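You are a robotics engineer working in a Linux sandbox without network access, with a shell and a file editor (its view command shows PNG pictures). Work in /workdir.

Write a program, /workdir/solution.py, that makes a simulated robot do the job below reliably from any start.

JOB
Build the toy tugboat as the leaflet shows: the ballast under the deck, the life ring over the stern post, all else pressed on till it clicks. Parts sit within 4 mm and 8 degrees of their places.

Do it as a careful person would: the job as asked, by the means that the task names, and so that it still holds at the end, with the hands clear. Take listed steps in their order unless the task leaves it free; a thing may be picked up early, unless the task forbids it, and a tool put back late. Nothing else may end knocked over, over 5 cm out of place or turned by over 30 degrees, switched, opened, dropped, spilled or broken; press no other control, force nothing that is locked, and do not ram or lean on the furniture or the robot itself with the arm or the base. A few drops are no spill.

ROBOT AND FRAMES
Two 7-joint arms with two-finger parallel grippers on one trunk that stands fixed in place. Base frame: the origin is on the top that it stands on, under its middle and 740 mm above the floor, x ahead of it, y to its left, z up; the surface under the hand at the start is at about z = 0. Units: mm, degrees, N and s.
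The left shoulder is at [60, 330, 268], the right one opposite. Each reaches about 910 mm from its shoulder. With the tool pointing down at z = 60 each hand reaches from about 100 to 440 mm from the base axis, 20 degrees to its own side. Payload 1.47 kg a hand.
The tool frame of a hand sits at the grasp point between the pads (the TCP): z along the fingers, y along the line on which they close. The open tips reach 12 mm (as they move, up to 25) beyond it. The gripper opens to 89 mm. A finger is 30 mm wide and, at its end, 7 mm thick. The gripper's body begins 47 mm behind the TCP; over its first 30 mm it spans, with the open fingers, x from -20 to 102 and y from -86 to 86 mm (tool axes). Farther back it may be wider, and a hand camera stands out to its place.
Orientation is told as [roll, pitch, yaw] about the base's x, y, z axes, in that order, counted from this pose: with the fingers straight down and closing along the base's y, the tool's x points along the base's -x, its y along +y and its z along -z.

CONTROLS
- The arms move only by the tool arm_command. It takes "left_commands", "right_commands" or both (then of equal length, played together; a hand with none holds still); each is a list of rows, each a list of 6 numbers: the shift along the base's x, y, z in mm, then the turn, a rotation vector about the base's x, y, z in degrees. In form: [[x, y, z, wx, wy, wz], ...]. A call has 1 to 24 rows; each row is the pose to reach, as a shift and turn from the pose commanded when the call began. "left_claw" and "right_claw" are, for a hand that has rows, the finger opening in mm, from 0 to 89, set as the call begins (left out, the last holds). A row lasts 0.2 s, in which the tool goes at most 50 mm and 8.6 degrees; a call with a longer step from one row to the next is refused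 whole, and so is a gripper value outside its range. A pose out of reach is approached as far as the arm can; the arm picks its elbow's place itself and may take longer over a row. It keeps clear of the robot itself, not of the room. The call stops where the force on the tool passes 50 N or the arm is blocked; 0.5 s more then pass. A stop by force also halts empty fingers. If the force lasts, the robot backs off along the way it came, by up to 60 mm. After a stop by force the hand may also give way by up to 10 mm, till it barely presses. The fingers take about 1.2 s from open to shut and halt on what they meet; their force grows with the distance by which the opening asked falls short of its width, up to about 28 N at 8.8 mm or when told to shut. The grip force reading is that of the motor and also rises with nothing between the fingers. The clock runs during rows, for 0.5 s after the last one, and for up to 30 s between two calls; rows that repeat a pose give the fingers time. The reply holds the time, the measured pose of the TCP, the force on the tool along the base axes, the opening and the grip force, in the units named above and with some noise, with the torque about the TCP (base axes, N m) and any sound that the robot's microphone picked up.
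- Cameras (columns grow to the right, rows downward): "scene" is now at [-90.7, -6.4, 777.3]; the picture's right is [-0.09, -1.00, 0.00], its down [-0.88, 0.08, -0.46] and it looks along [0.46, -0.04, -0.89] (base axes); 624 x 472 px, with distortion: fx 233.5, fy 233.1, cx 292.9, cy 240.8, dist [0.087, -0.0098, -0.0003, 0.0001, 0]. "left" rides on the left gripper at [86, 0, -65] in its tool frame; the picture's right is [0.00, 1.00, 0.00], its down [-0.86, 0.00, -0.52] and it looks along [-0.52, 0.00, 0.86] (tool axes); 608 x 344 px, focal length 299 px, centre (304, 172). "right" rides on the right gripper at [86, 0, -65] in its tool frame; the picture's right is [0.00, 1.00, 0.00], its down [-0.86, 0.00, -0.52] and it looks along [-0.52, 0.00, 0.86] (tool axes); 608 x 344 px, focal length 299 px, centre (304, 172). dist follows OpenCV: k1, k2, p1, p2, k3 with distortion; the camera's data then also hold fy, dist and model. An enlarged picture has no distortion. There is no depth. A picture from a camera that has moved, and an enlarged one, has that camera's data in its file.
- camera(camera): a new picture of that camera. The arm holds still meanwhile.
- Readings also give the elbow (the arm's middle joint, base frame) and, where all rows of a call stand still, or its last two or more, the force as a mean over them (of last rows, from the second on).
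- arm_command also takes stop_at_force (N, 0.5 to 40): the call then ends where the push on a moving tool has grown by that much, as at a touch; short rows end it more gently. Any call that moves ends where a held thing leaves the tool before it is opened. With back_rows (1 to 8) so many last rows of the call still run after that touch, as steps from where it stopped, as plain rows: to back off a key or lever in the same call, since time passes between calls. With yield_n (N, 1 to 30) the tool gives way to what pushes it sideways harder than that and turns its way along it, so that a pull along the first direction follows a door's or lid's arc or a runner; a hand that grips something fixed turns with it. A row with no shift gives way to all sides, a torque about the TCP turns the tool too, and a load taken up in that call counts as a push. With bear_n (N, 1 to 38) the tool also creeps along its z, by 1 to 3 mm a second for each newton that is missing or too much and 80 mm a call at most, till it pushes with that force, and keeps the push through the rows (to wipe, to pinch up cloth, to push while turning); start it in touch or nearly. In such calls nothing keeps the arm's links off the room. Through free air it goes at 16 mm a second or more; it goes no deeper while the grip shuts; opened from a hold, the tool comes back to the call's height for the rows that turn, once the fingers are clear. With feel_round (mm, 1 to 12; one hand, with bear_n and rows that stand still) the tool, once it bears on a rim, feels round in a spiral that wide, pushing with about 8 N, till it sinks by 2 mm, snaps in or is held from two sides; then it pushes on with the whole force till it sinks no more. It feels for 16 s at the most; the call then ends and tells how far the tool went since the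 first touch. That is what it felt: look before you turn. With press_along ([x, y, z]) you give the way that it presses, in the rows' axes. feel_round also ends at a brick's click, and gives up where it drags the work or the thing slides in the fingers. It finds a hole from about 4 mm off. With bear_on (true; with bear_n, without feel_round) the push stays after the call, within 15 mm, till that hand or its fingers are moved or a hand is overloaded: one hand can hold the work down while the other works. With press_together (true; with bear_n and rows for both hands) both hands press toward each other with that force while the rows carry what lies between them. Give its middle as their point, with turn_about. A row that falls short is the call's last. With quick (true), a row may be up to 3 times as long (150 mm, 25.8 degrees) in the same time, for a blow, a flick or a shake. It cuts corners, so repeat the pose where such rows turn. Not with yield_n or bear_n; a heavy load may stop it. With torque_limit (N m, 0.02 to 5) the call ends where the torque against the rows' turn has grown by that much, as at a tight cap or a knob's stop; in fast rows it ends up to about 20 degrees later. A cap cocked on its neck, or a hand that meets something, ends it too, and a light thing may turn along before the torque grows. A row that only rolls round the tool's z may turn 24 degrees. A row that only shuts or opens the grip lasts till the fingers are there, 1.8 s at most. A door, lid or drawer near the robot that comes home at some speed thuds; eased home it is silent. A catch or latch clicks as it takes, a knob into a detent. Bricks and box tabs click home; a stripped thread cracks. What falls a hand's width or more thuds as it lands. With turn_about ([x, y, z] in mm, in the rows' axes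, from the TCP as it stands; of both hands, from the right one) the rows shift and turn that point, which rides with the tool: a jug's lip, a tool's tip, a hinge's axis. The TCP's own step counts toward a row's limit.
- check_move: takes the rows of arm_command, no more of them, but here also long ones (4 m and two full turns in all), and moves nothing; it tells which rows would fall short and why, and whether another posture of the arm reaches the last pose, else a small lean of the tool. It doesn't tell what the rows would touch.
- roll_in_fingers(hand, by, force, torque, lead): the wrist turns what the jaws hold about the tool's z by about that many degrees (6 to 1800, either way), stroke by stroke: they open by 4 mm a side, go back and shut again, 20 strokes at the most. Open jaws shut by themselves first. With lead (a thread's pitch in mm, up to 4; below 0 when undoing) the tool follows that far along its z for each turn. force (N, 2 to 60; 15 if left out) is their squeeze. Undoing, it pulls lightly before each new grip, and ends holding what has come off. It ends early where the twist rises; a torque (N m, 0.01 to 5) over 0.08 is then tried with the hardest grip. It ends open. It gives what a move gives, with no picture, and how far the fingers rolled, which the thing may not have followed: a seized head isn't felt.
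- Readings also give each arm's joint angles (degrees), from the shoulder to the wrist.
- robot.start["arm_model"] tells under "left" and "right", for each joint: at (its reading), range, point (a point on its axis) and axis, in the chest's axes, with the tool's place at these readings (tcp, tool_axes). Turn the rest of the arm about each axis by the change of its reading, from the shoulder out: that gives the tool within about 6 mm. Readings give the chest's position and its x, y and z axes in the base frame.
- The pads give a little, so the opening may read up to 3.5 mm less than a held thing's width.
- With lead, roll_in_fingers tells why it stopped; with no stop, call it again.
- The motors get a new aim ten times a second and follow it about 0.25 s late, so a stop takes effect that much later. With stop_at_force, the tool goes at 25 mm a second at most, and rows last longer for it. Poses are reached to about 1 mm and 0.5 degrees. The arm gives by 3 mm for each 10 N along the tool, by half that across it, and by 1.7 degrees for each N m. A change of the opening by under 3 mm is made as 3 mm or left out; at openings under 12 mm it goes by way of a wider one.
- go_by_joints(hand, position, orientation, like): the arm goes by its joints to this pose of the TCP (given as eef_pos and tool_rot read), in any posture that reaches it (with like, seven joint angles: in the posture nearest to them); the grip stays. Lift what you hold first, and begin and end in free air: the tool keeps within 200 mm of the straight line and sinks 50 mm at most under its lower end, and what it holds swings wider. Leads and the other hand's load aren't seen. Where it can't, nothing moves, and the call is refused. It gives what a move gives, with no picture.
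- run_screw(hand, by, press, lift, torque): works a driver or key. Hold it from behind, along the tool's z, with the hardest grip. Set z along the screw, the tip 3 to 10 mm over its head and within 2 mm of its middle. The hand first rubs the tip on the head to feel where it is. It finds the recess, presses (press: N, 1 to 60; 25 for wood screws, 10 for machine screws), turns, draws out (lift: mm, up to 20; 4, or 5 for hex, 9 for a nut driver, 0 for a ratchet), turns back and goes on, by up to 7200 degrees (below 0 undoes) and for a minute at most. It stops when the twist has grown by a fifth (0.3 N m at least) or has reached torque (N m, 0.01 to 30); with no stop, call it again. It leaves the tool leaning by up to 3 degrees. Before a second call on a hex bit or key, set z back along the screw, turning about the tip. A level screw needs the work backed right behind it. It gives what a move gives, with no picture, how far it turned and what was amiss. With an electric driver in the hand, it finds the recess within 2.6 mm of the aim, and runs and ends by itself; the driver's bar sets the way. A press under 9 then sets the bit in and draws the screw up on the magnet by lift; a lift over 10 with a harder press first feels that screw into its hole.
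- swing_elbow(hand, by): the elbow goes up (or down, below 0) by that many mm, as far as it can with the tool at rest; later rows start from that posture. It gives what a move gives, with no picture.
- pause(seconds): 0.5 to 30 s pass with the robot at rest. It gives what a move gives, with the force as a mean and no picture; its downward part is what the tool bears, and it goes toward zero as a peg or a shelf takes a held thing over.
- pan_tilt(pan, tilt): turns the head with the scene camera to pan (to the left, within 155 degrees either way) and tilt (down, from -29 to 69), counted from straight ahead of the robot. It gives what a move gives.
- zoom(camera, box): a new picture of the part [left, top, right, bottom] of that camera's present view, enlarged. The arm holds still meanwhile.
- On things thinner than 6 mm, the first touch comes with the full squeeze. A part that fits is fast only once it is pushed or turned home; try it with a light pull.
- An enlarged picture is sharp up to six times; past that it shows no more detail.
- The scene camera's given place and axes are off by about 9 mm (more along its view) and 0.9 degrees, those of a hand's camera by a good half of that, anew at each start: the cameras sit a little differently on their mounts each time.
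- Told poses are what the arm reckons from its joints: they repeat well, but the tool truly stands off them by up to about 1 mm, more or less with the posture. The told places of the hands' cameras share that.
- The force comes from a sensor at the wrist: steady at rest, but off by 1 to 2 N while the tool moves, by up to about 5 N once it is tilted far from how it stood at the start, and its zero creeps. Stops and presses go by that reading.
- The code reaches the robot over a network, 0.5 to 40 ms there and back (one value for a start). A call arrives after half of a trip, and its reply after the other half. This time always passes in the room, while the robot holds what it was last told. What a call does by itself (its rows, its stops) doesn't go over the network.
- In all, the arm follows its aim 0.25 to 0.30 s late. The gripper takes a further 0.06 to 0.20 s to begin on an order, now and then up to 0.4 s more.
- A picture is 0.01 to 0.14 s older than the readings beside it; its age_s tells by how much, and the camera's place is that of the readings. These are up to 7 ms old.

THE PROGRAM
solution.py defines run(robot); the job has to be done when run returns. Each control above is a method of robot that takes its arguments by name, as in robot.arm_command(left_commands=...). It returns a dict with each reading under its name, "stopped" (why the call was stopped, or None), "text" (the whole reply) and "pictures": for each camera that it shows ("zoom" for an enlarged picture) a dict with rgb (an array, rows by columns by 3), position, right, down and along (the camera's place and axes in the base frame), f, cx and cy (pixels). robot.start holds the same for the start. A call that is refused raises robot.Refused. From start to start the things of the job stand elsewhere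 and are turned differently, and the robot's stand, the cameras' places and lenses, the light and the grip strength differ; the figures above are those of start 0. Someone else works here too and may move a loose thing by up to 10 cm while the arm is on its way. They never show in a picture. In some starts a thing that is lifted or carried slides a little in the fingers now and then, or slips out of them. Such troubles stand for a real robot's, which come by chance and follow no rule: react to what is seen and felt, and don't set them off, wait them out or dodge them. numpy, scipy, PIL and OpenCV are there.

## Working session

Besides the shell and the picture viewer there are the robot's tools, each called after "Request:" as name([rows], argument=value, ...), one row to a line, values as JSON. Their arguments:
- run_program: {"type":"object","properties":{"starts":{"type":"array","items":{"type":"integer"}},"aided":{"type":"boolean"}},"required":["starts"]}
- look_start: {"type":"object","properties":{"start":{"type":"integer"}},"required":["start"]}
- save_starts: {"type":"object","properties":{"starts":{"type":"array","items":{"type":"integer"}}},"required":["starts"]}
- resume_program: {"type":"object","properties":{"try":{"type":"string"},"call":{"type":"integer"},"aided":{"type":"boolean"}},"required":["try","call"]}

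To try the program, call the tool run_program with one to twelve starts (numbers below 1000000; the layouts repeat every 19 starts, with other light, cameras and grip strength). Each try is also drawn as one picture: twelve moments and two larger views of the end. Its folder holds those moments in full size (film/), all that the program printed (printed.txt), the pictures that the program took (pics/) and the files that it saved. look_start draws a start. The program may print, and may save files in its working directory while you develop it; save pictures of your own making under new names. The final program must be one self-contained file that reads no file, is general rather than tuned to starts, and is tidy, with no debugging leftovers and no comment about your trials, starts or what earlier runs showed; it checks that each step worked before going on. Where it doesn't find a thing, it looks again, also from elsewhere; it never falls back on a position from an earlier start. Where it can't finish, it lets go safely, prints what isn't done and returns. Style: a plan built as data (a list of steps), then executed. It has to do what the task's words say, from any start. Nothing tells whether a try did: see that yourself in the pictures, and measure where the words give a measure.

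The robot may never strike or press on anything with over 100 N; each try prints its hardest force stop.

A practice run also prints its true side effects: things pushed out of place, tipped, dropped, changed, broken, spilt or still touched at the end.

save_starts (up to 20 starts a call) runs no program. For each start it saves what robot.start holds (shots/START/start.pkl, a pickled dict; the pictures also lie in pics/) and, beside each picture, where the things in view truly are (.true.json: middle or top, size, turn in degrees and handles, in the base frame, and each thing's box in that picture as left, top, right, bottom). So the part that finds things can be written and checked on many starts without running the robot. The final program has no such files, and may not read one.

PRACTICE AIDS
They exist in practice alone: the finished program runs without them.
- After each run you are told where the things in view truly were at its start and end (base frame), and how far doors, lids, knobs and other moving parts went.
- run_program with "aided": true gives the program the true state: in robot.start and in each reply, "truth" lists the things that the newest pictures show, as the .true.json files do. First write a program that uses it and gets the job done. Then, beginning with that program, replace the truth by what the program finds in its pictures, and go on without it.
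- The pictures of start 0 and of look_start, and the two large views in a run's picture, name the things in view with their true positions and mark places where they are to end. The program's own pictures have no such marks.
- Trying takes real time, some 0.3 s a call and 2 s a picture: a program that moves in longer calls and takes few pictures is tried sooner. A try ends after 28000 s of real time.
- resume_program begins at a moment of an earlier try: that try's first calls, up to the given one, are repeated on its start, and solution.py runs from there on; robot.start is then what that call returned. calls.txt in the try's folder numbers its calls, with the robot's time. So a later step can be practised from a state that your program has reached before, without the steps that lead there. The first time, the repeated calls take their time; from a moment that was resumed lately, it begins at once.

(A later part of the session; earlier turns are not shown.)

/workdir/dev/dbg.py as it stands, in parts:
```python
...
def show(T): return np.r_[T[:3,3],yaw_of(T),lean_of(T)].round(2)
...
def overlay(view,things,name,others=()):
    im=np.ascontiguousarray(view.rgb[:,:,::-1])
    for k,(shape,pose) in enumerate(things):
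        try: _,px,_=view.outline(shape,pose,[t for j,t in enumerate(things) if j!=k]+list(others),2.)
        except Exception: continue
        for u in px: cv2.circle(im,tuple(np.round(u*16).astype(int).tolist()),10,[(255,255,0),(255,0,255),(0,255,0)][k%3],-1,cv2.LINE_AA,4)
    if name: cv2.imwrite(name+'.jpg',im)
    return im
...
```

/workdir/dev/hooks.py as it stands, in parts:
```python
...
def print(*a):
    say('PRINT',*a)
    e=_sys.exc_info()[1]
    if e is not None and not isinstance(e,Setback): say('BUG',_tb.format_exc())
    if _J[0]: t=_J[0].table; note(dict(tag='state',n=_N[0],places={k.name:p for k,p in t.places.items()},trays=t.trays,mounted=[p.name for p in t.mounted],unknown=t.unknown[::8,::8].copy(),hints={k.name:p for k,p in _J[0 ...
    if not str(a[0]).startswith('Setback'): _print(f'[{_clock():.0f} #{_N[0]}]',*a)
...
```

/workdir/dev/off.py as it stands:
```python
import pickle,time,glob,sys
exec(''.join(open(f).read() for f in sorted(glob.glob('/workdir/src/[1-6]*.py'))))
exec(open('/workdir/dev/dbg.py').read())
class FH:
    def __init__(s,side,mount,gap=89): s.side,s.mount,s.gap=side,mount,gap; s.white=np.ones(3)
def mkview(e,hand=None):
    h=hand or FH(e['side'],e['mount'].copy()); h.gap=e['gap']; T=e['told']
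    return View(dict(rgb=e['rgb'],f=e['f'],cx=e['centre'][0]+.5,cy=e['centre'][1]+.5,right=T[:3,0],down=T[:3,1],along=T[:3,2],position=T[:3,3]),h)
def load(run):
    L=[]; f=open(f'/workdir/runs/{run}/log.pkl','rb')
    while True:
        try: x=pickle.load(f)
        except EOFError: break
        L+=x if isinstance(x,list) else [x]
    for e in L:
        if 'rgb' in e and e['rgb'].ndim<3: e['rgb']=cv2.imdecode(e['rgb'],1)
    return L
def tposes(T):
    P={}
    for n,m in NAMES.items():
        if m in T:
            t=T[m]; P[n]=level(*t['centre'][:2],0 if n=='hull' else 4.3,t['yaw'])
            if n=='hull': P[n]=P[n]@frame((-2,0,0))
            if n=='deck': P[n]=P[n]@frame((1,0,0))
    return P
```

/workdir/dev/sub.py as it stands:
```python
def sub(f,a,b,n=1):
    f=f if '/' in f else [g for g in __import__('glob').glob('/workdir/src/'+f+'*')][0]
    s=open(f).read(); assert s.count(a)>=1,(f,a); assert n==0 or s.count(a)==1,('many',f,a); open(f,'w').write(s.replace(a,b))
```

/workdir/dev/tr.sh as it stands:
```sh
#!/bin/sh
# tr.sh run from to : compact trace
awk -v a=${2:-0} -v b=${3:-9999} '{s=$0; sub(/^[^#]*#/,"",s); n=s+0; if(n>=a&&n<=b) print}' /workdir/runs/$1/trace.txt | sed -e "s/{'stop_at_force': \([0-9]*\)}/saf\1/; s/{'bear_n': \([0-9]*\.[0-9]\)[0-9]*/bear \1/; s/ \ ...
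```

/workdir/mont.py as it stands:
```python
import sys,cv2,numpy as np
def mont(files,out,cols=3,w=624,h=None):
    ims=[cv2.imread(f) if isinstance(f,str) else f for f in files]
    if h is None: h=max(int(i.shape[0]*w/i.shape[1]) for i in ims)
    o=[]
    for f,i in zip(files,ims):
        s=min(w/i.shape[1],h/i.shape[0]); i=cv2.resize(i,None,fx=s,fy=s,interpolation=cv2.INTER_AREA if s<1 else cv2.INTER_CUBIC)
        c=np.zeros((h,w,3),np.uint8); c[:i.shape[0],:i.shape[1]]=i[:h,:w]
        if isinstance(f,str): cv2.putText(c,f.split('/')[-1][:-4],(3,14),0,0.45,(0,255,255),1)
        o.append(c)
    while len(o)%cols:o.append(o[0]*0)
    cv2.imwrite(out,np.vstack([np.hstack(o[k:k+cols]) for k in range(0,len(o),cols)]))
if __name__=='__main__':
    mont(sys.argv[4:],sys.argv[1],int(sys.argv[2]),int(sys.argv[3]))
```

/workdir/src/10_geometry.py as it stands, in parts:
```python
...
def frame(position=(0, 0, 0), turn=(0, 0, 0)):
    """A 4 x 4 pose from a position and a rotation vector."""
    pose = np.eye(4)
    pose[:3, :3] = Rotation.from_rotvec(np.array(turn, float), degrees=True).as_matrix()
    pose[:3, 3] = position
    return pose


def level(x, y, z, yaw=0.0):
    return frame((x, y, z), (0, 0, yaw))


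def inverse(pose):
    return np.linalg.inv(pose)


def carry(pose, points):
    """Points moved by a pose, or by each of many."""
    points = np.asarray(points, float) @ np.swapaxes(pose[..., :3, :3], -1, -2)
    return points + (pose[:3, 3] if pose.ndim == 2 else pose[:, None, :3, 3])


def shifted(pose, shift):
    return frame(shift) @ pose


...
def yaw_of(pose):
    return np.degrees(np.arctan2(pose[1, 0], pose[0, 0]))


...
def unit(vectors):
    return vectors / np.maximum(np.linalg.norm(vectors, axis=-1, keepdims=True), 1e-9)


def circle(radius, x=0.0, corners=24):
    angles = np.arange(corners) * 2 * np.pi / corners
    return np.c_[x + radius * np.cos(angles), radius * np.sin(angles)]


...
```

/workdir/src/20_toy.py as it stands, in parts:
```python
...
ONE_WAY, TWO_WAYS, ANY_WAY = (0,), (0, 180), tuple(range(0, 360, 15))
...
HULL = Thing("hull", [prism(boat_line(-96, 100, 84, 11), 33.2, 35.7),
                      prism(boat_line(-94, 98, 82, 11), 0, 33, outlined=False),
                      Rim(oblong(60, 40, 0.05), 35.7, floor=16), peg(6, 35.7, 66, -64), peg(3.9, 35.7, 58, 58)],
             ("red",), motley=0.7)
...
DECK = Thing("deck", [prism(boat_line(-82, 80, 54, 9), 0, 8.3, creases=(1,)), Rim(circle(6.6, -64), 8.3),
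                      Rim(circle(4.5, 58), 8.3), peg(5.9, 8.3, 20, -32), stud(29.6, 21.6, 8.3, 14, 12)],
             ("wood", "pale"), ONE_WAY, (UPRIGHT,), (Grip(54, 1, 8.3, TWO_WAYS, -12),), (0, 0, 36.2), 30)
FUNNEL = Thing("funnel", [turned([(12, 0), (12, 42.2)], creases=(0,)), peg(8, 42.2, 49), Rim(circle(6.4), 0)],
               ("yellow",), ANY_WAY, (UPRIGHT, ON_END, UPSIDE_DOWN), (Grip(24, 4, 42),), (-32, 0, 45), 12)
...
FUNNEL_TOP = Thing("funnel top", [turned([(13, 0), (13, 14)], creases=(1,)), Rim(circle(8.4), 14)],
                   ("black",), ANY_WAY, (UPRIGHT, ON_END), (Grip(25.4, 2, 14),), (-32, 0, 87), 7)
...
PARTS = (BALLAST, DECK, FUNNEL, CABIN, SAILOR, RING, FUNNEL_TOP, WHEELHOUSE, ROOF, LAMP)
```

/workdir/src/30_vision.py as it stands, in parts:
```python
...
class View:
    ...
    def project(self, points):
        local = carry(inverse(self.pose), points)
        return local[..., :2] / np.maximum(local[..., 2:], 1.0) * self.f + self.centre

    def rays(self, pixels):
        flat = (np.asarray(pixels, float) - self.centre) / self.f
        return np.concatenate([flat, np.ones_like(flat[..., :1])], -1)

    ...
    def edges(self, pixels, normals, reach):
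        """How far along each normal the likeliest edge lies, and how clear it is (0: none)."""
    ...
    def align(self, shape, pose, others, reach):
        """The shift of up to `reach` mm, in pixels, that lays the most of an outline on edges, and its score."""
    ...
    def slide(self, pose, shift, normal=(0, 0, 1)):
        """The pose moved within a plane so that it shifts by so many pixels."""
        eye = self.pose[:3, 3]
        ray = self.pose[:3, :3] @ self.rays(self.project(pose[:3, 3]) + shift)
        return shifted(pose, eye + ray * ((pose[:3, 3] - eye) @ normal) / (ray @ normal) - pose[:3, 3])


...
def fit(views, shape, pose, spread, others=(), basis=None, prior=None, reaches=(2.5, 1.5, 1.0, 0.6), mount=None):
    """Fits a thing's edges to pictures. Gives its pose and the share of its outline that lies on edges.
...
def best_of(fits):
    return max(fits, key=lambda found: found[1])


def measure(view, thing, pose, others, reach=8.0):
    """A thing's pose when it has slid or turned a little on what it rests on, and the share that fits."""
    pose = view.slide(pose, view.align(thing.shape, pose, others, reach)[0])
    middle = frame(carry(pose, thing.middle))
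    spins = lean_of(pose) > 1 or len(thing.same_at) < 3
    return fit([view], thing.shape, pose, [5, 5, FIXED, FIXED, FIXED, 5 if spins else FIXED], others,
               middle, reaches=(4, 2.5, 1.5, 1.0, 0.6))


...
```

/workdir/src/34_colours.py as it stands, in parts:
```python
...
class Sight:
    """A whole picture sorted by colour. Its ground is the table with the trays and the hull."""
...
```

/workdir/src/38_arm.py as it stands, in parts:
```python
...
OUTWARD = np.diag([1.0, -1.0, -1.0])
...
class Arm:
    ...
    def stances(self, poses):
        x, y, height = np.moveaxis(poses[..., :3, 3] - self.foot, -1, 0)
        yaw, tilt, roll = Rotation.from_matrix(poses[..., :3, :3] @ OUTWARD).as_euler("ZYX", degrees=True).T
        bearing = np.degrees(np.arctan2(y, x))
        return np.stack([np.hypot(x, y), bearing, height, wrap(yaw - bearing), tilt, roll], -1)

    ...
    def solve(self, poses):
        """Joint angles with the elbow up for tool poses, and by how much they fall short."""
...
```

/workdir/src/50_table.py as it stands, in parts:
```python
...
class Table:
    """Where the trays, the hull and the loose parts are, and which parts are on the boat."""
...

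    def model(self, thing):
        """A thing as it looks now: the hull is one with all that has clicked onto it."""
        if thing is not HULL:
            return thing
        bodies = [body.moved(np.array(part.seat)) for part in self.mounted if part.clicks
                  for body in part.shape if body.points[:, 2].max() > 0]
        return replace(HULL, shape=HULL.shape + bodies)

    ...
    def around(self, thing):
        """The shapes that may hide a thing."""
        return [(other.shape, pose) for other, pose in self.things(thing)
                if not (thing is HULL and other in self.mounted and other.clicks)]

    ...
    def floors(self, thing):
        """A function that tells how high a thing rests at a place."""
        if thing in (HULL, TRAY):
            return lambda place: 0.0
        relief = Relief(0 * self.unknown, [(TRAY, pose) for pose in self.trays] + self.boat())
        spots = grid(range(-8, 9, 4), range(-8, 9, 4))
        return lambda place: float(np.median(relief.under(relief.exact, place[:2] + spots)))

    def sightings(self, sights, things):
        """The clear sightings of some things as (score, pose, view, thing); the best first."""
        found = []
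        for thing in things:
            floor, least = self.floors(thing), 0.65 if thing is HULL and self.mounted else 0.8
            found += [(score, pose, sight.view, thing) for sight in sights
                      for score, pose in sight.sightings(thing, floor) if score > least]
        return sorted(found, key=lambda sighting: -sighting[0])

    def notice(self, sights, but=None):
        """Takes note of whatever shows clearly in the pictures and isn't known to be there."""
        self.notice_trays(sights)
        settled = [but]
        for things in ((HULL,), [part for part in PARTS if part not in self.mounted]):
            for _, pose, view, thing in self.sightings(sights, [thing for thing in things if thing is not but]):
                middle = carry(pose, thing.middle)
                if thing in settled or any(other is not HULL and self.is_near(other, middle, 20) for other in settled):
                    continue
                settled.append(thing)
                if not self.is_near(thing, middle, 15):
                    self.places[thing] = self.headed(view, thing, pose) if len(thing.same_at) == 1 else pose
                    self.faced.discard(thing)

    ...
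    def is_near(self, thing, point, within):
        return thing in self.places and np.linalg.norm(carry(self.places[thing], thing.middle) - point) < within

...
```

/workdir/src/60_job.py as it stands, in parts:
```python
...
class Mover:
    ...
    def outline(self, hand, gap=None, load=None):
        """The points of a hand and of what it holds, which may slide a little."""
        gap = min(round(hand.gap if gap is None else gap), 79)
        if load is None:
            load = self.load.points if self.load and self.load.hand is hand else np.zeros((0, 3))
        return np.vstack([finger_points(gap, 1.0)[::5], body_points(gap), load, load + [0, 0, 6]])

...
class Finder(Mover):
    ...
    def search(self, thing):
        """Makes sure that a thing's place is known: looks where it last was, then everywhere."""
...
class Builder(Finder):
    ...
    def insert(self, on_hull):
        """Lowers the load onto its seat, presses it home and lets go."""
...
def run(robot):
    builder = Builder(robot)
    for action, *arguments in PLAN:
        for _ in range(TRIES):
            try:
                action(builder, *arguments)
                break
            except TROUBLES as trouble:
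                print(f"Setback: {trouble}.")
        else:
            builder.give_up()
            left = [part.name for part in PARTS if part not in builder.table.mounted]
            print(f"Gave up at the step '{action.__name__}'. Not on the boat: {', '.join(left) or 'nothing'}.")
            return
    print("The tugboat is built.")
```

View /tmp/m.png

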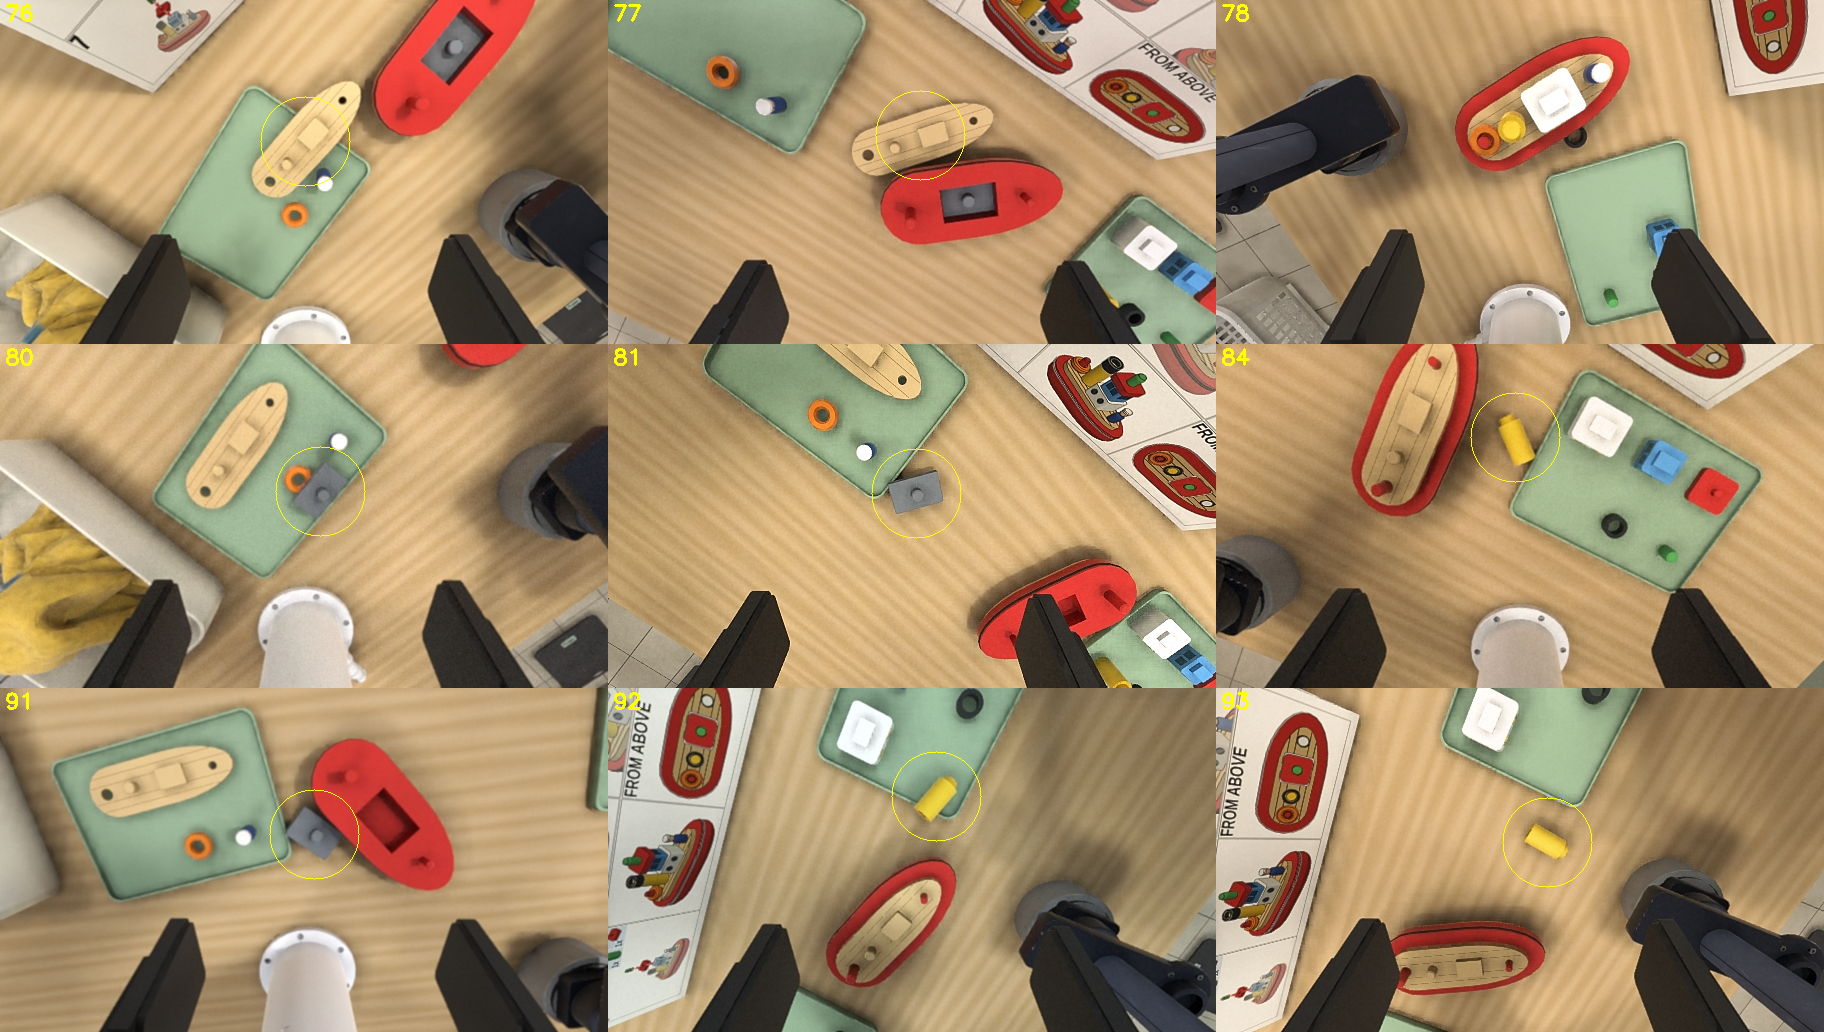

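```bash
cd /workdir && grep " hull \[\|calibrate" runs/020_start79/trace.txt | cut -c1-130 | awk '{k=$0; sub(/.*\(\[/,"",k); if(k!=p) print; p=k}' | head -14; dev/tr.sh 020_start79 78 118 | head -40; dev/tr.sh 020_start79 257 300 | grep -v "slip\| hull\|bear"; dev/tr.sh 020_start79 458 490 | grep -v "slip\| hull\|bear"
```

```text
[  70.4 #52] calibrate right [229.97 -81.48  -0.    96.38   0.  ] 0.97 [-2.89  1.06 -1.26 -1.13 -0.23 -0.12] ([229.0, -81.0, 33.0]
[ 100.1 #69] calibrate left [227.57 -83.11   0.    96.42   0.  ] 0.97 [ 5.83 -0.03 -0.5  -0.39  0.03 -0.35] ([229.0, -81.0, 33.0],
[ 151.1 #109]   hull [278.41 -83.58  81.88] [0.17, 0.34, 0.3] ([273.0, -79.0, 33.0], 75.0, 0)
[ 245.6 #175]   hull [272.54 -79.09  75.26] [0.97] ([272.0, -78.0, 33.0], 75.0, 0)
[ 281.2 #204]   hull [271.68 -79.38  75.17] [0.93] ([271.0, -79.0, 33.0], 75.0, 0)
[ 290.9 #210]   hull [272.15 -78.74  75.35] [0.99] ([272.0, -78.0, 33.0], 75.0, 0)
[ 390.6 #293]   hull [271.03 -80.1   75.4 ] [0.87] ([271.0, -80.0, 33.0], 76.0, 0)
[ 400.1 #299]   hull [271.09 -80.42  75.49] [0.93] ([271.0, -80.0, 33.0], 75.0, 0)
[ 451.2 #345]   hull [271.09 -80.7   75.53] [0.99] ([270.0, -80.0, 33.0], 76.0, 0)
[ 464.9 #352]   hull [271.43 -80.27  75.93] [0.99] ([271.0, -80.0, 33.0], 76.0, 0)
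[ 533.4 #406]   hull [271.5  -80.02  76.04] [0.99] ([271.0, -79.0, 33.0], 76.0, 0)
[ 541.3 #409]   hull [271.59 -79.24  76.87] [0.98] ([271.0, -79.0, 33.0], 77.0, 0)
[ 572.8 #432]   hull [270.39 -80.82  76.91] [0.9] ([270.0, -80.0, 33.0], 77.0, 0)
[ 654.1 #487]   hull [267.59 -82.61  76.84] [0.94] ([269.0, -80.0, 33.0], 77.0, 0)
[118.4 #81] held ballast [211.68 269.45 89.18] [0.81, 0.69] gap 14.0
[118.4 #81] INJECT shift 51
[122.3 #84] at left [423 -76 123 1 28 -0.] [39 26 42 106 -14 82 13.]
[122.3 #84] put down [160 -80 0 30 0.]
[122.3 #85] slip ballast [0.19 1.88 -0.97 -1.16 0.31 0.01] 0.93
[125.6 #86] left {} stopped in row 5 (left hand): the held thing left the tool; the commanded pose is now the measured one [161.2 -84 51.5] F [0.9 0.3 0.1] gap 0.0 ['stopped in row 5 (left hand): the held thing
[128.2 #87] PRINT Setback: the ballast slipped out of the fingers.
[131.4 #90] at left [419 -76 262 0 -15 0.] [35 -28 37 137 22 52 -17.]
[133.4 #92] notice ballast[147 -48 0 75 0.]
[133.4 #94] == ballast left [388 -77 35 62 0 0.] w 14 top 262.0
[138.2 #96] at left [388 -77 95 62 0 0.] [8 -7 69 144 11 39 54.]
[138.2 #98] locate ballast [147.46 -48.56 -0 68.18 0] 0.96 ([149, -48, 9], -112, 0)
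[148.5 #104] held ballast [147.88 -48.43 68.38] [0.88, 0.92] gap 14.0
[151.1 #107] at left [458 -62 119 68 0 -0.] [-2 15 65 128 -18 46 81.]
[151.1 #107] insert ballast [458 -62 51 68 -0 -0.] [-2 15 65 128 -18 46 81.]
[151.1 #108] slip ballast [-0.1 0.78 -0.72 -0.31 0 0.09] 0.98
[151.1 #109] hull [278.41 -83.58 81.88] [0.17, 0.34, 0.3] ([273, -79, 33], 75, 0)
[151.1 #109] PRINT Setback: the hull isn't where it was.
[156.7 #111] at left [454 -62 261 0 -15 0.] [12 -22 45 131 21 51 -16.]
[156.7 #112] notice hull[271 -81 0 75 0.]
[159.8 #114] at left [462 -63 121 47 0 -0.] [2 14 62 127 -17 47 59.]
[159.8 #114] insert ballast [463 -63 52 47 0 -0.] [2 14 62 127 -17 47 59.]
[159.8 #115] slip ballast [-0 0 0.01 0 -0 -0.15] 0.98
[159.8 #116] hull [270.93 -81.41 75.14] [0.99] ([273, -79, 33], 75, 0)
[347.4 #257] INJECT drop sailor [222 104 112 -60 0.]
[348.6 #258] left {} [221.9 103.7 141] F [0.3 0.3 -0.2] gap 29.6 ['heard: thud']
[355.1 #263] at left [274 -54 262 -0 -15 0.] [30 -59 18 157 21 67 -19.]
[357.1 #265] notice sailor[220 106 4 0 0.]
[360.5 #268] at left [257 -55 103 -0 0 -0.] [28 -36 30 168 24 47 -18.]
[360.5 #270] locate sailor [220.94 104.34 4.2 0 0] 0.88 ([222, 105, 22], -62, 0)
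[360.5 #271] gaze -60.67663523879589 ([222, 105, 22], -62, 0)
[367.7 #274] at left [380 80 351 0 0 0.] [-34 -24 -36 115 -14 85 14.]
[369.3 #275] unwound left [-34 -24 -36 115 -14 85 14.] [-77 -19 -2 116 -1 83 1.]
[369.3 #276] cannot right 10 right: row 9 (row 9: the arm would meet the robot's body; short by 44.0 mm and 5.0 degrees; another posture of the arm reaches the last pose)
[369.3 #278] == sailor right [465 70 36 -131 -14 0.] w 18 top 350.0
[375.6 #280] at right [465 70 96 -131 -14 -0.] [-42 -43 107 116 34 64 109.]
[375.6 #282] locate sailor [223.25 106.17 4.2 -0 0] 0.95 ([222, 105, 22], -62, 0)
[385.4 #288] held sailor [222.7 105.72 -61] [0.91, 0.91] gap 17.9
[390.6 #291] at right [379 53 144 22 -15 0.] [32 -20 21 154 24 33 -42.]
[390.6 #291] insert sailor [379 53 77 22 -14 0.] [32 -20 21 154 24 33 -42.]
[393.3 #296] offset sailor [0.7 0.2 23]
[400.1 #298] right saf3 stop [285.5 -27.6 79] F [-0.4 0.3 0.9] gap 17.9
[400.1 #299] offset sailor [0.2 0.5 1.4]
[609.0 #458] INJECT drop lamp [241 -239 131 67 0.]
[610.2 #459] right {} [243.6 -238.5 161.3] F [-0.2 0.3 0.2] gap 27.9 ['heard: thud']
[616.8 #464] at right [199 27 262 0 -15 -0.] [12 -79 8 164 11 80 -12.]
[628.4 #468] at right [381 -80 350 0 0 -0.] [-34 -24 -36 115 -14 85 13.]
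[630.0 #469] unwound right [-34 -24 -36 115 -14 85 13.] [-78 -19 -2 116 -1 83 1.]
[630.0 #471] == lamp left [598 -72 28 -18 0 0.] w 16 top 351.0
[640.0 #474] at left [598 -72 88 -18 0 0.] [-67 -48 126 92 42 62 -42.]
[640.0 #476] locate lamp [238.38 -241.5 -0 -0 0] 1.0 ([240, -241, 11], -29, 0)
[651.0 #482] held lamp [237.84 -241.65 -0] [1, 0.99] gap 16.0
[654.1 #485] at left [452 -62 162 4 -0 -0.] [-35 -23 91 126 28 57 -18.]
[654.1 #485] insert lamp [452 -62 133 4 0 -0.] [-35 -23 91 126 28 57 -18.]
[656.3 #490] offset lamp [-0.1 -0.1 18]
```

```bash
cd /workdir && cat > dev/slides.py <<'E'
import re,glob,sys,collections
n=0; tot=collections.defaultdict(list); tilts=collections.defaultdict(list)
for d in sorted(sum([glob.glob(f'/workdir/runs/{b}_*') for b in sys.argv[1:]],[])):
    try: T=open(d+'/trace.txt').read().split('\n')
    except: continue
    cur=None; o=[]
    for l in T:
        m=re.search(r'== (.*) (left|right) \[(.*?)\] w (\S+)',l)
        if m: st=[float(x) for x in m[3].split()]; w=m[4]
        m=re.search(r'\]   held (.*?) \[',l)
        if m: cur=[m[1],0.,st[4],w,'']; o.append(cur); n+=1; tilts[m[1]].append(round(st[4]))
        m=re.search(r'slip (.*?) \[(.*?)\]',l)
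        if m and cur and m[1]==cur[0]: cur[1]+=float(m[2].split()[2])
        if 'INJECT drop' in l and cur: cur[4]='inj'
        if 'slipped out' in l and cur and not cur[4]: cur[4]='OUT'
    print(d[14:],[(c[0][:8],round(c[1],1),c[2],c[4]) for c in o if abs(c[1])>1.6 or c[4]=='OUT'])
print(n); 
for k,v in tilts.items(): print(k,sorted(collections.Counter(v).items()))
E
python3 dev/slides.py 017 018 019 020; cat dev/s4.py
```

```text
018_start38 []
018_start39 []
018_start40 [('deck', -5.8, 0.0, ''), ('cabin', -6.5, 0.0, ''), ('sailor', -2.2, 7.0, ''), ('roof', -2.3, 0.0, '')]
018_start41 [('sailor', -1.8, 0.0, ''), ('life rin', -1.8, 0.0, '')]
018_start42 [('life rin', -1.7, 7.0, '')]
018_start43 [('sailor', -2.8, 0.0, ''), ('wheelhou', -1.6, 0.0, '')]
018_start44 []
018_start45 [('ballast', -2.4, 7.0, ''), ('cabin', -4.8, 0.0, ''), ('wheelhou', -5.6, 0.0, '')]
018_start52 []
018_start54 []
018_start55 []
018_start56 [('deck', -7.4, 0.0, ''), ('deck', -5.0, -0.0, ''), ('wheelhou', -1.8, 0.0, ''), ('roof', -5.9, 0.0, '')]
019_start57 [('sailor', -2.1, 0.0, ''), ('life rin', -3.1, 0.0, '')]
019_start58 []
019_start65 [('sailor', -2.8, 0.0, '')]
019_start66 [('sailor', -3.1, 0.0, ''), ('wheelhou', -3.2, 0.0, '')]
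019_start67 [('sailor', -2.5, 0.0, ''), ('wheelhou', -1.6, 0.0, '')]
019_start68 [('sailor', -2.6, 0.0, ''), ('wheelhou', -1.7, 0.0, '')]
019_start69 [('sailor', -2.0, 0.0, '')]
019_start70 [('deck', -4.8, 0.0, ''), ('roof', -2.1, 0.0, '')]
019_start72 [('wheelhou', -1.7, 0.0, '')]
019_start73 [('ballast', -1.2, 28.0, 'OUT'), ('cabin', -5.2, 0.0, ''), ('sailor', -1.8, 21.0, '')]
019_start74 [('wheelhou', -1.8, 0.0, '')]
019_start75 [('life rin', -2.9, 0.0, '')]
020_start76 []
020_start77 []
020_start78 [('sailor', -2.7, 0.0, '')]
020_start79 [('ballast', -1.0, 28.0, 'OUT'), ('life rin', 11.6, 0.0, ''), ('wheelhou', -5.7, 0.0, '')]
020_start80 []
020_start81 []
020_start84 []
020_start91 []
020_start92 []
020_start93 []
242
ballast [(0, 13), (7, 5), (14, 5), (28, 13)]
deck [(0, 28), (7, 1), (14, 1)]
funnel [(0, 12), (7, 4), (14, 2), (21, 8)]
cabin [(0, 23), (28, 1)]
sailor [(-28, 1), (-21, 1), (-14, 1), (0, 19), (7, 1), (21, 1)]
life ring [(0, 16), (7, 3), (14, 3), (21, 1)]
funnel top [(0, 8), (7, 1), (14, 5), (21, 7), (28, 1)]
wheelhouse [(0, 18), (7, 1)]
roof [(0, 18), (14, 1)]
lamp [(0, 1), (7, 8), (14, 6), (21, 3), (28, 1)]
exec(open('/workdir/dev/off.py').read())
for run in sys.argv[1:]:
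    L=load(f'012_start{run}'); T=L[-1]['truth']; P={THING[n]:p for n,p in tposes(T).items()}; A={s:Arm(L[-1]['start'],s) for s in('left','right')}
    S=[Sight(mkview(e)) for e in L[:-1]]; U=carve(S)
    tr=[(TRAY,level(*T[k]['centre'][:2],0,T[k]['yaw'])) for k in T if 'tray' in k]; o=''; t=time.time()
    for th in PARTS:
        R=Relief(U,tr+[(a,p) for a,p in P.items() if a is not th]); G=grasps_of(th); F=[]
        seat=P[HULL]@frame(th.seat)
        for s,arm in A.items():
            c=grasp_strains(arm,G,P[th],R)+[g.cost for g in G]
            F+=[(*f,s) for f in transfers(arm,G,c,[seat@level(0,0,0,y) for y in th.same_at],R)]
        F.sort(key=lambda f:f[0])
        if F:
            c,g,goal,s=F[0]; a,b=A[s].stances(np.array([P[th]@g.tool,goal@g.tool]))
            pts=np.vstack([finger_points(g.width,1.)[::7],body_points(g.width),carry(inverse(g.tool),th.points)])
            W=routes(A[s],P[th]@g.tool,raised(goal@g.tool,40),pts,R,100)
            o+=f' {th.name[:4]}:{s[0]}{c:.1f}/{a[3]:.0f},{b[3]:.0f},t{a[4]:.0f}/{W[0][:,2,3].max() if W else -1:.0f}'
        else: o+=f' {th.name[:4]}:NONE'
        P[th]=seat
    print(run,o,round(time.time()-t))
```

```bash
cd /workdir && cat > /tmp/e.py <<'E'
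exec(open('dev/sub.py').read())
# ---- vision
sub('30','''def measure(view, thing, pose, others, reach=8.0):''','''def likeliest(views, thing, fits, others):
    """Of fits that show a thing from different sides, the one that explains the most edges."""
    return max(fits, key=lambda found: (found[1] - 0.6) * sum(len(view.outline(thing.shape, found[0], others)[0])
                                                              for view in views))


def pivoted(thing, pose, turn):
    """A thing's pose after a turn about its middle."""
    middle = carry(pose, thing.middle)
    return frame(middle, turn) @ shifted(pose, -middle)


def measure(view, thing, pose, others, reach=8.0):''')
sub('30','''    middle = frame(carry(pose, thing.middle))
    return best_of([found, *(measure(view, thing, middle @ level(0, 0, 0, yaw) @ inverse(middle) @ pose, others, reach)
                             for yaw in range(-span, span + 1, 5))])
''','''    return best_of([found, *(measure(view, thing, pivoted(thing, pose, (0, 0, yaw)), others, reach)
                             for yaw in range(-span, span + 1, 5))])


def measure_freely(views, thing, guesses, others):
    """A thing's pose however it leans, from pictures taken on several sides, and the share that fits."""
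    def aligned(pose, reach):
        middle, total, normal, moment = carry(pose, thing.middle), 0, 1e-3 * np.eye(3), 0
        for view in views:
            shift, score = view.align(thing.shape, pose, others, reach)
            ray = unit(view.pose[:3, :3] @ view.rays(view.project(middle) + shift))
            across = max(score, 0) * (np.eye(3) - np.outer(ray, ray))
            total, normal, moment = total + score, normal + across, moment + across @ (view.pose[:3, 3] - middle)
        return shifted(pose, np.linalg.solve(normal, moment)), total

    def best(poses, reach, count):
        return [pose for pose, _ in sorted((aligned(pose, reach) for pose in poses), key=lambda a: -a[1])[:count]]

    guesses = best(guesses, 20, 5)
    for step in (16, 8):
        turns = [(0, 0, 0), (0, 0, -step / 2), (0, 0, step / 2), *np.c_[circle(step, corners=6), np.zeros(6)]]
        guesses = [best([pivoted(thing, guess, turn) for turn in turns], step / 2, 1)[0] for guess in guesses]
    fits = [fit(views, thing.shape, guess, [5, 5, 5, 10, 10, 10], others, frame(carry(guess, thing.middle)),
                reaches=(5, 4, 2.5, 1.5, 1.0, 0.6)) for guess in guesses]
    return likeliest(views, thing, fits, others)


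def trace(view, thing, pose):
    """Where a thing's outline lies best on edges, within a hand's width of a pose and turned a little from it."""
    poses = [pivoted(thing, pose, (0, 0, yaw)) for yaw in ((0,) if thing.same_at is ANY_WAY else range(-48, 49, 6))]
    pose, (shift, _) = max(((pose, view.align(thing.shape, pose, (), 110)) for pose in poses), key=lambda a: a[1][1])
    return view.slide(pose, shift)
''')
sub('38','''        yaw, tilt, roll = Rotation.from_matrix(poses[..., :3, :3] @ OUTWARD).as_euler("ZYX", degrees=True).T
''','''        axes = np.moveaxis(poses[..., :3, :3] @ OUTWARD, (-2, -1), (0, 1))
        yaw, tilt, roll = np.degrees([np.arctan2(axes[1, 0], axes[0, 0]), -np.arcsin(np.clip(axes[2, 0], -1, 1)),
                                      np.arctan2(axes[2, 1], axes[2, 2])])
''')
# ---- table
sub('50','''    def sightings(self, sights, things):
        """The clear sightings of some things as (score, pose, view, thing); the best first."""
        found = []
        for thing in things:
            floor, least = self.floors(thing), 0.65 if thing is HULL and self.mounted else 0.8
''','''    def sightings(self, sights, things, least=0.8):
        """The clear sightings of some things as (score, pose, view, thing); the best first."""
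        found = []
        for thing in things:
            floor = self.floors(thing)
''')
sub('50','''    def notice(self, sights, but=None):''','''    def leads(self, sights, part, hint):
        """Poses in which a lost part may lie: where its colour shows, and where its outline does near a hint."""
        leads = [pose for _, pose, _, _ in self.sightings(sights, [part], 0.5)]
        leads = [pose for pose in leads if not any(self.is_near(other, carry(pose, part.middle), 12) for other in PARTS)]
        if hint is not None and len(sights) == 1:
            flat = level(*hint[:2, 3], self.floors(part)(hint[:3, 3]), yaw_of(hint))
            leads.insert(0 if part is DECK else len(leads), trace(sights[0].view, part, flat))
        return leads

    def notice(self, sights, but=None):''')
sub('50','''        for things in ((HULL,), [part for part in PARTS if part not in self.mounted]):
            for _, pose, view, thing in self.sightings(sights, [thing for thing in things if thing is not but]):''',
'''        for things, least in (([HULL], 0.65 if self.mounted else 0.8), (self.missing(), 0.8)):
            for _, pose, view, thing in self.sightings(sights, [thing for thing in things if thing is not but], least):''')
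sub('50','''    def model(self, thing):''','''    def missing(self):
        return [part for part in PARTS if part not in self.mounted]

    def model(self, thing):''')
sub('60','''            left = [part.name for part in PARTS if part not in builder.table.mounted]
            print(f"Gave up at the step '{action.__name__}'. Not on the boat: {', '.join(left) or 'nothing'}.")''','''            missing = ", ".join(part.name for part in builder.table.missing()) or "nothing"
            print(f"Gave up at the step '{action.__name__}'. Not on the boat: {missing}.")''')
E
python3 /tmp/e.py && cat > dev/d2.py <<'E'
exec(open('dev/off.py').read())
sys.path.insert(0,"/workdir")
from mont import mont
def state(L,n):
    e=[e for e in L if e['tag']=='state' and e['n']>=n][0]; t=Table(); N={k.name:k for k in (HULL,*PARTS)}
    t.places={N[k]:p for k,p in e['places'].items()}; t.trays=e['trays']; t.mounted=[N[k] for k in e['mounted']]; t.unknown=np.kron(e['unknown'],np.ones((8,8))).astype(np.float32)
    return t,{N[k]:p for k,p in e['hints'].items()}
if __name__=='__main__':
  cases=[(76,126,DECK,(254,110,20)),(77,136,DECK,(461,233,11)),(78,323,FUNNEL_TOP,None),(84,144,FUNNEL,(289,-201,12)),(93,182,FUNNEL,(162,-12,12))]
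  ims=[]
  for s,n,part,p in cases:
    L=load(f'020_start{s}'); t,H=state(L,n); S=[Sight(mkview(e)) for e in L if e['tag']=='sight' and n<e['n']<n+20][:3]
    t0=time.time(); leads=t.leads(S[:1],part,H[part]); print(s,len(S),[show(l).round() for l in leads[:2]+leads[-1:]],p,round(time.time()-t0,1))
    g=(leads or t.leads(S,part,None))[0]; mid=carry(g,part.middle); t0=time.time(); V=[x.view for x in S]
    pose,share=measure_freely(V,part,[g]+[shifted(l,mid-carry(l,part.middle)) for l in part.lyings],t.around(part)); print('   ',show(pose),carry(pose,part.middle),share,round(time.time()-t0,1))
    for v in V:
        im=overlay(v,[(part.shape,pose)],None); ims.append(cv2.resize(cv2.getRectSubPix(im,(200,130),tuple(map(float,v.project(mid)))),None,fx=2,fy=2))
  mont(ims,'/tmp/m.png',3,400)
E
python3 dev/d2.py
```

```text
76 3 [array([253., 110.,   4., -89.,   0.]), array([253., 145.,   4.,  90.,   0.]), array([253., 136.,   4., -60.,   0.])] (254, 110, 20) 18.6
    [254.02 108.04  12.12 -89.58   4.56] [254.06 108.83  22.08] 0.8576664630421503 14.7
77 3 [array([458., 231.,   0., -84.,   0.]), array([458., 231.,   0., -84.,   0.])] (461, 233, 11) 22.0
    [459.07 231.83   1.65 -84.41   0.56] [459.01 231.9   11.65] 0.8666210670314638 13.3
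78 3 [array([ 218., -118.,   13.,   90.,   90.]), array([ 218., -104.,   13.,  -90.,   90.]), array([158., -64.,  44.,  22.,   0.])] None 0.5
    [ 217.81 -107.13    1.37    0.62    2.54] [ 217.73 -107.43    8.36] 0.9116465863453815 5.0
84 3 [array([ 275., -223.,   12.,   60.,   90.]), array([ 299., -182.,   12., -120.,   90.]), array([ 262., -343.,    4.,   10.,    0.])] (289, -201, 12) 0.3
    [ 272.78 -221.15   13.96  -41.35   91.57] [ 287.75 -201.77   13.29] 0.8815489749430524 7.2
93 3 [array([187., -13.,  12., 180.,  90.]), array([186., -19.,  12., 165.,  90.]), array([303., -83.,   0.,   0.,   0.])] (162, -12, 12) 0.5
    [188.11 -16.92  17.09 -67.79  92.71] [163.88 -13.47  15.93] 0.7684426229508197 7.3
```

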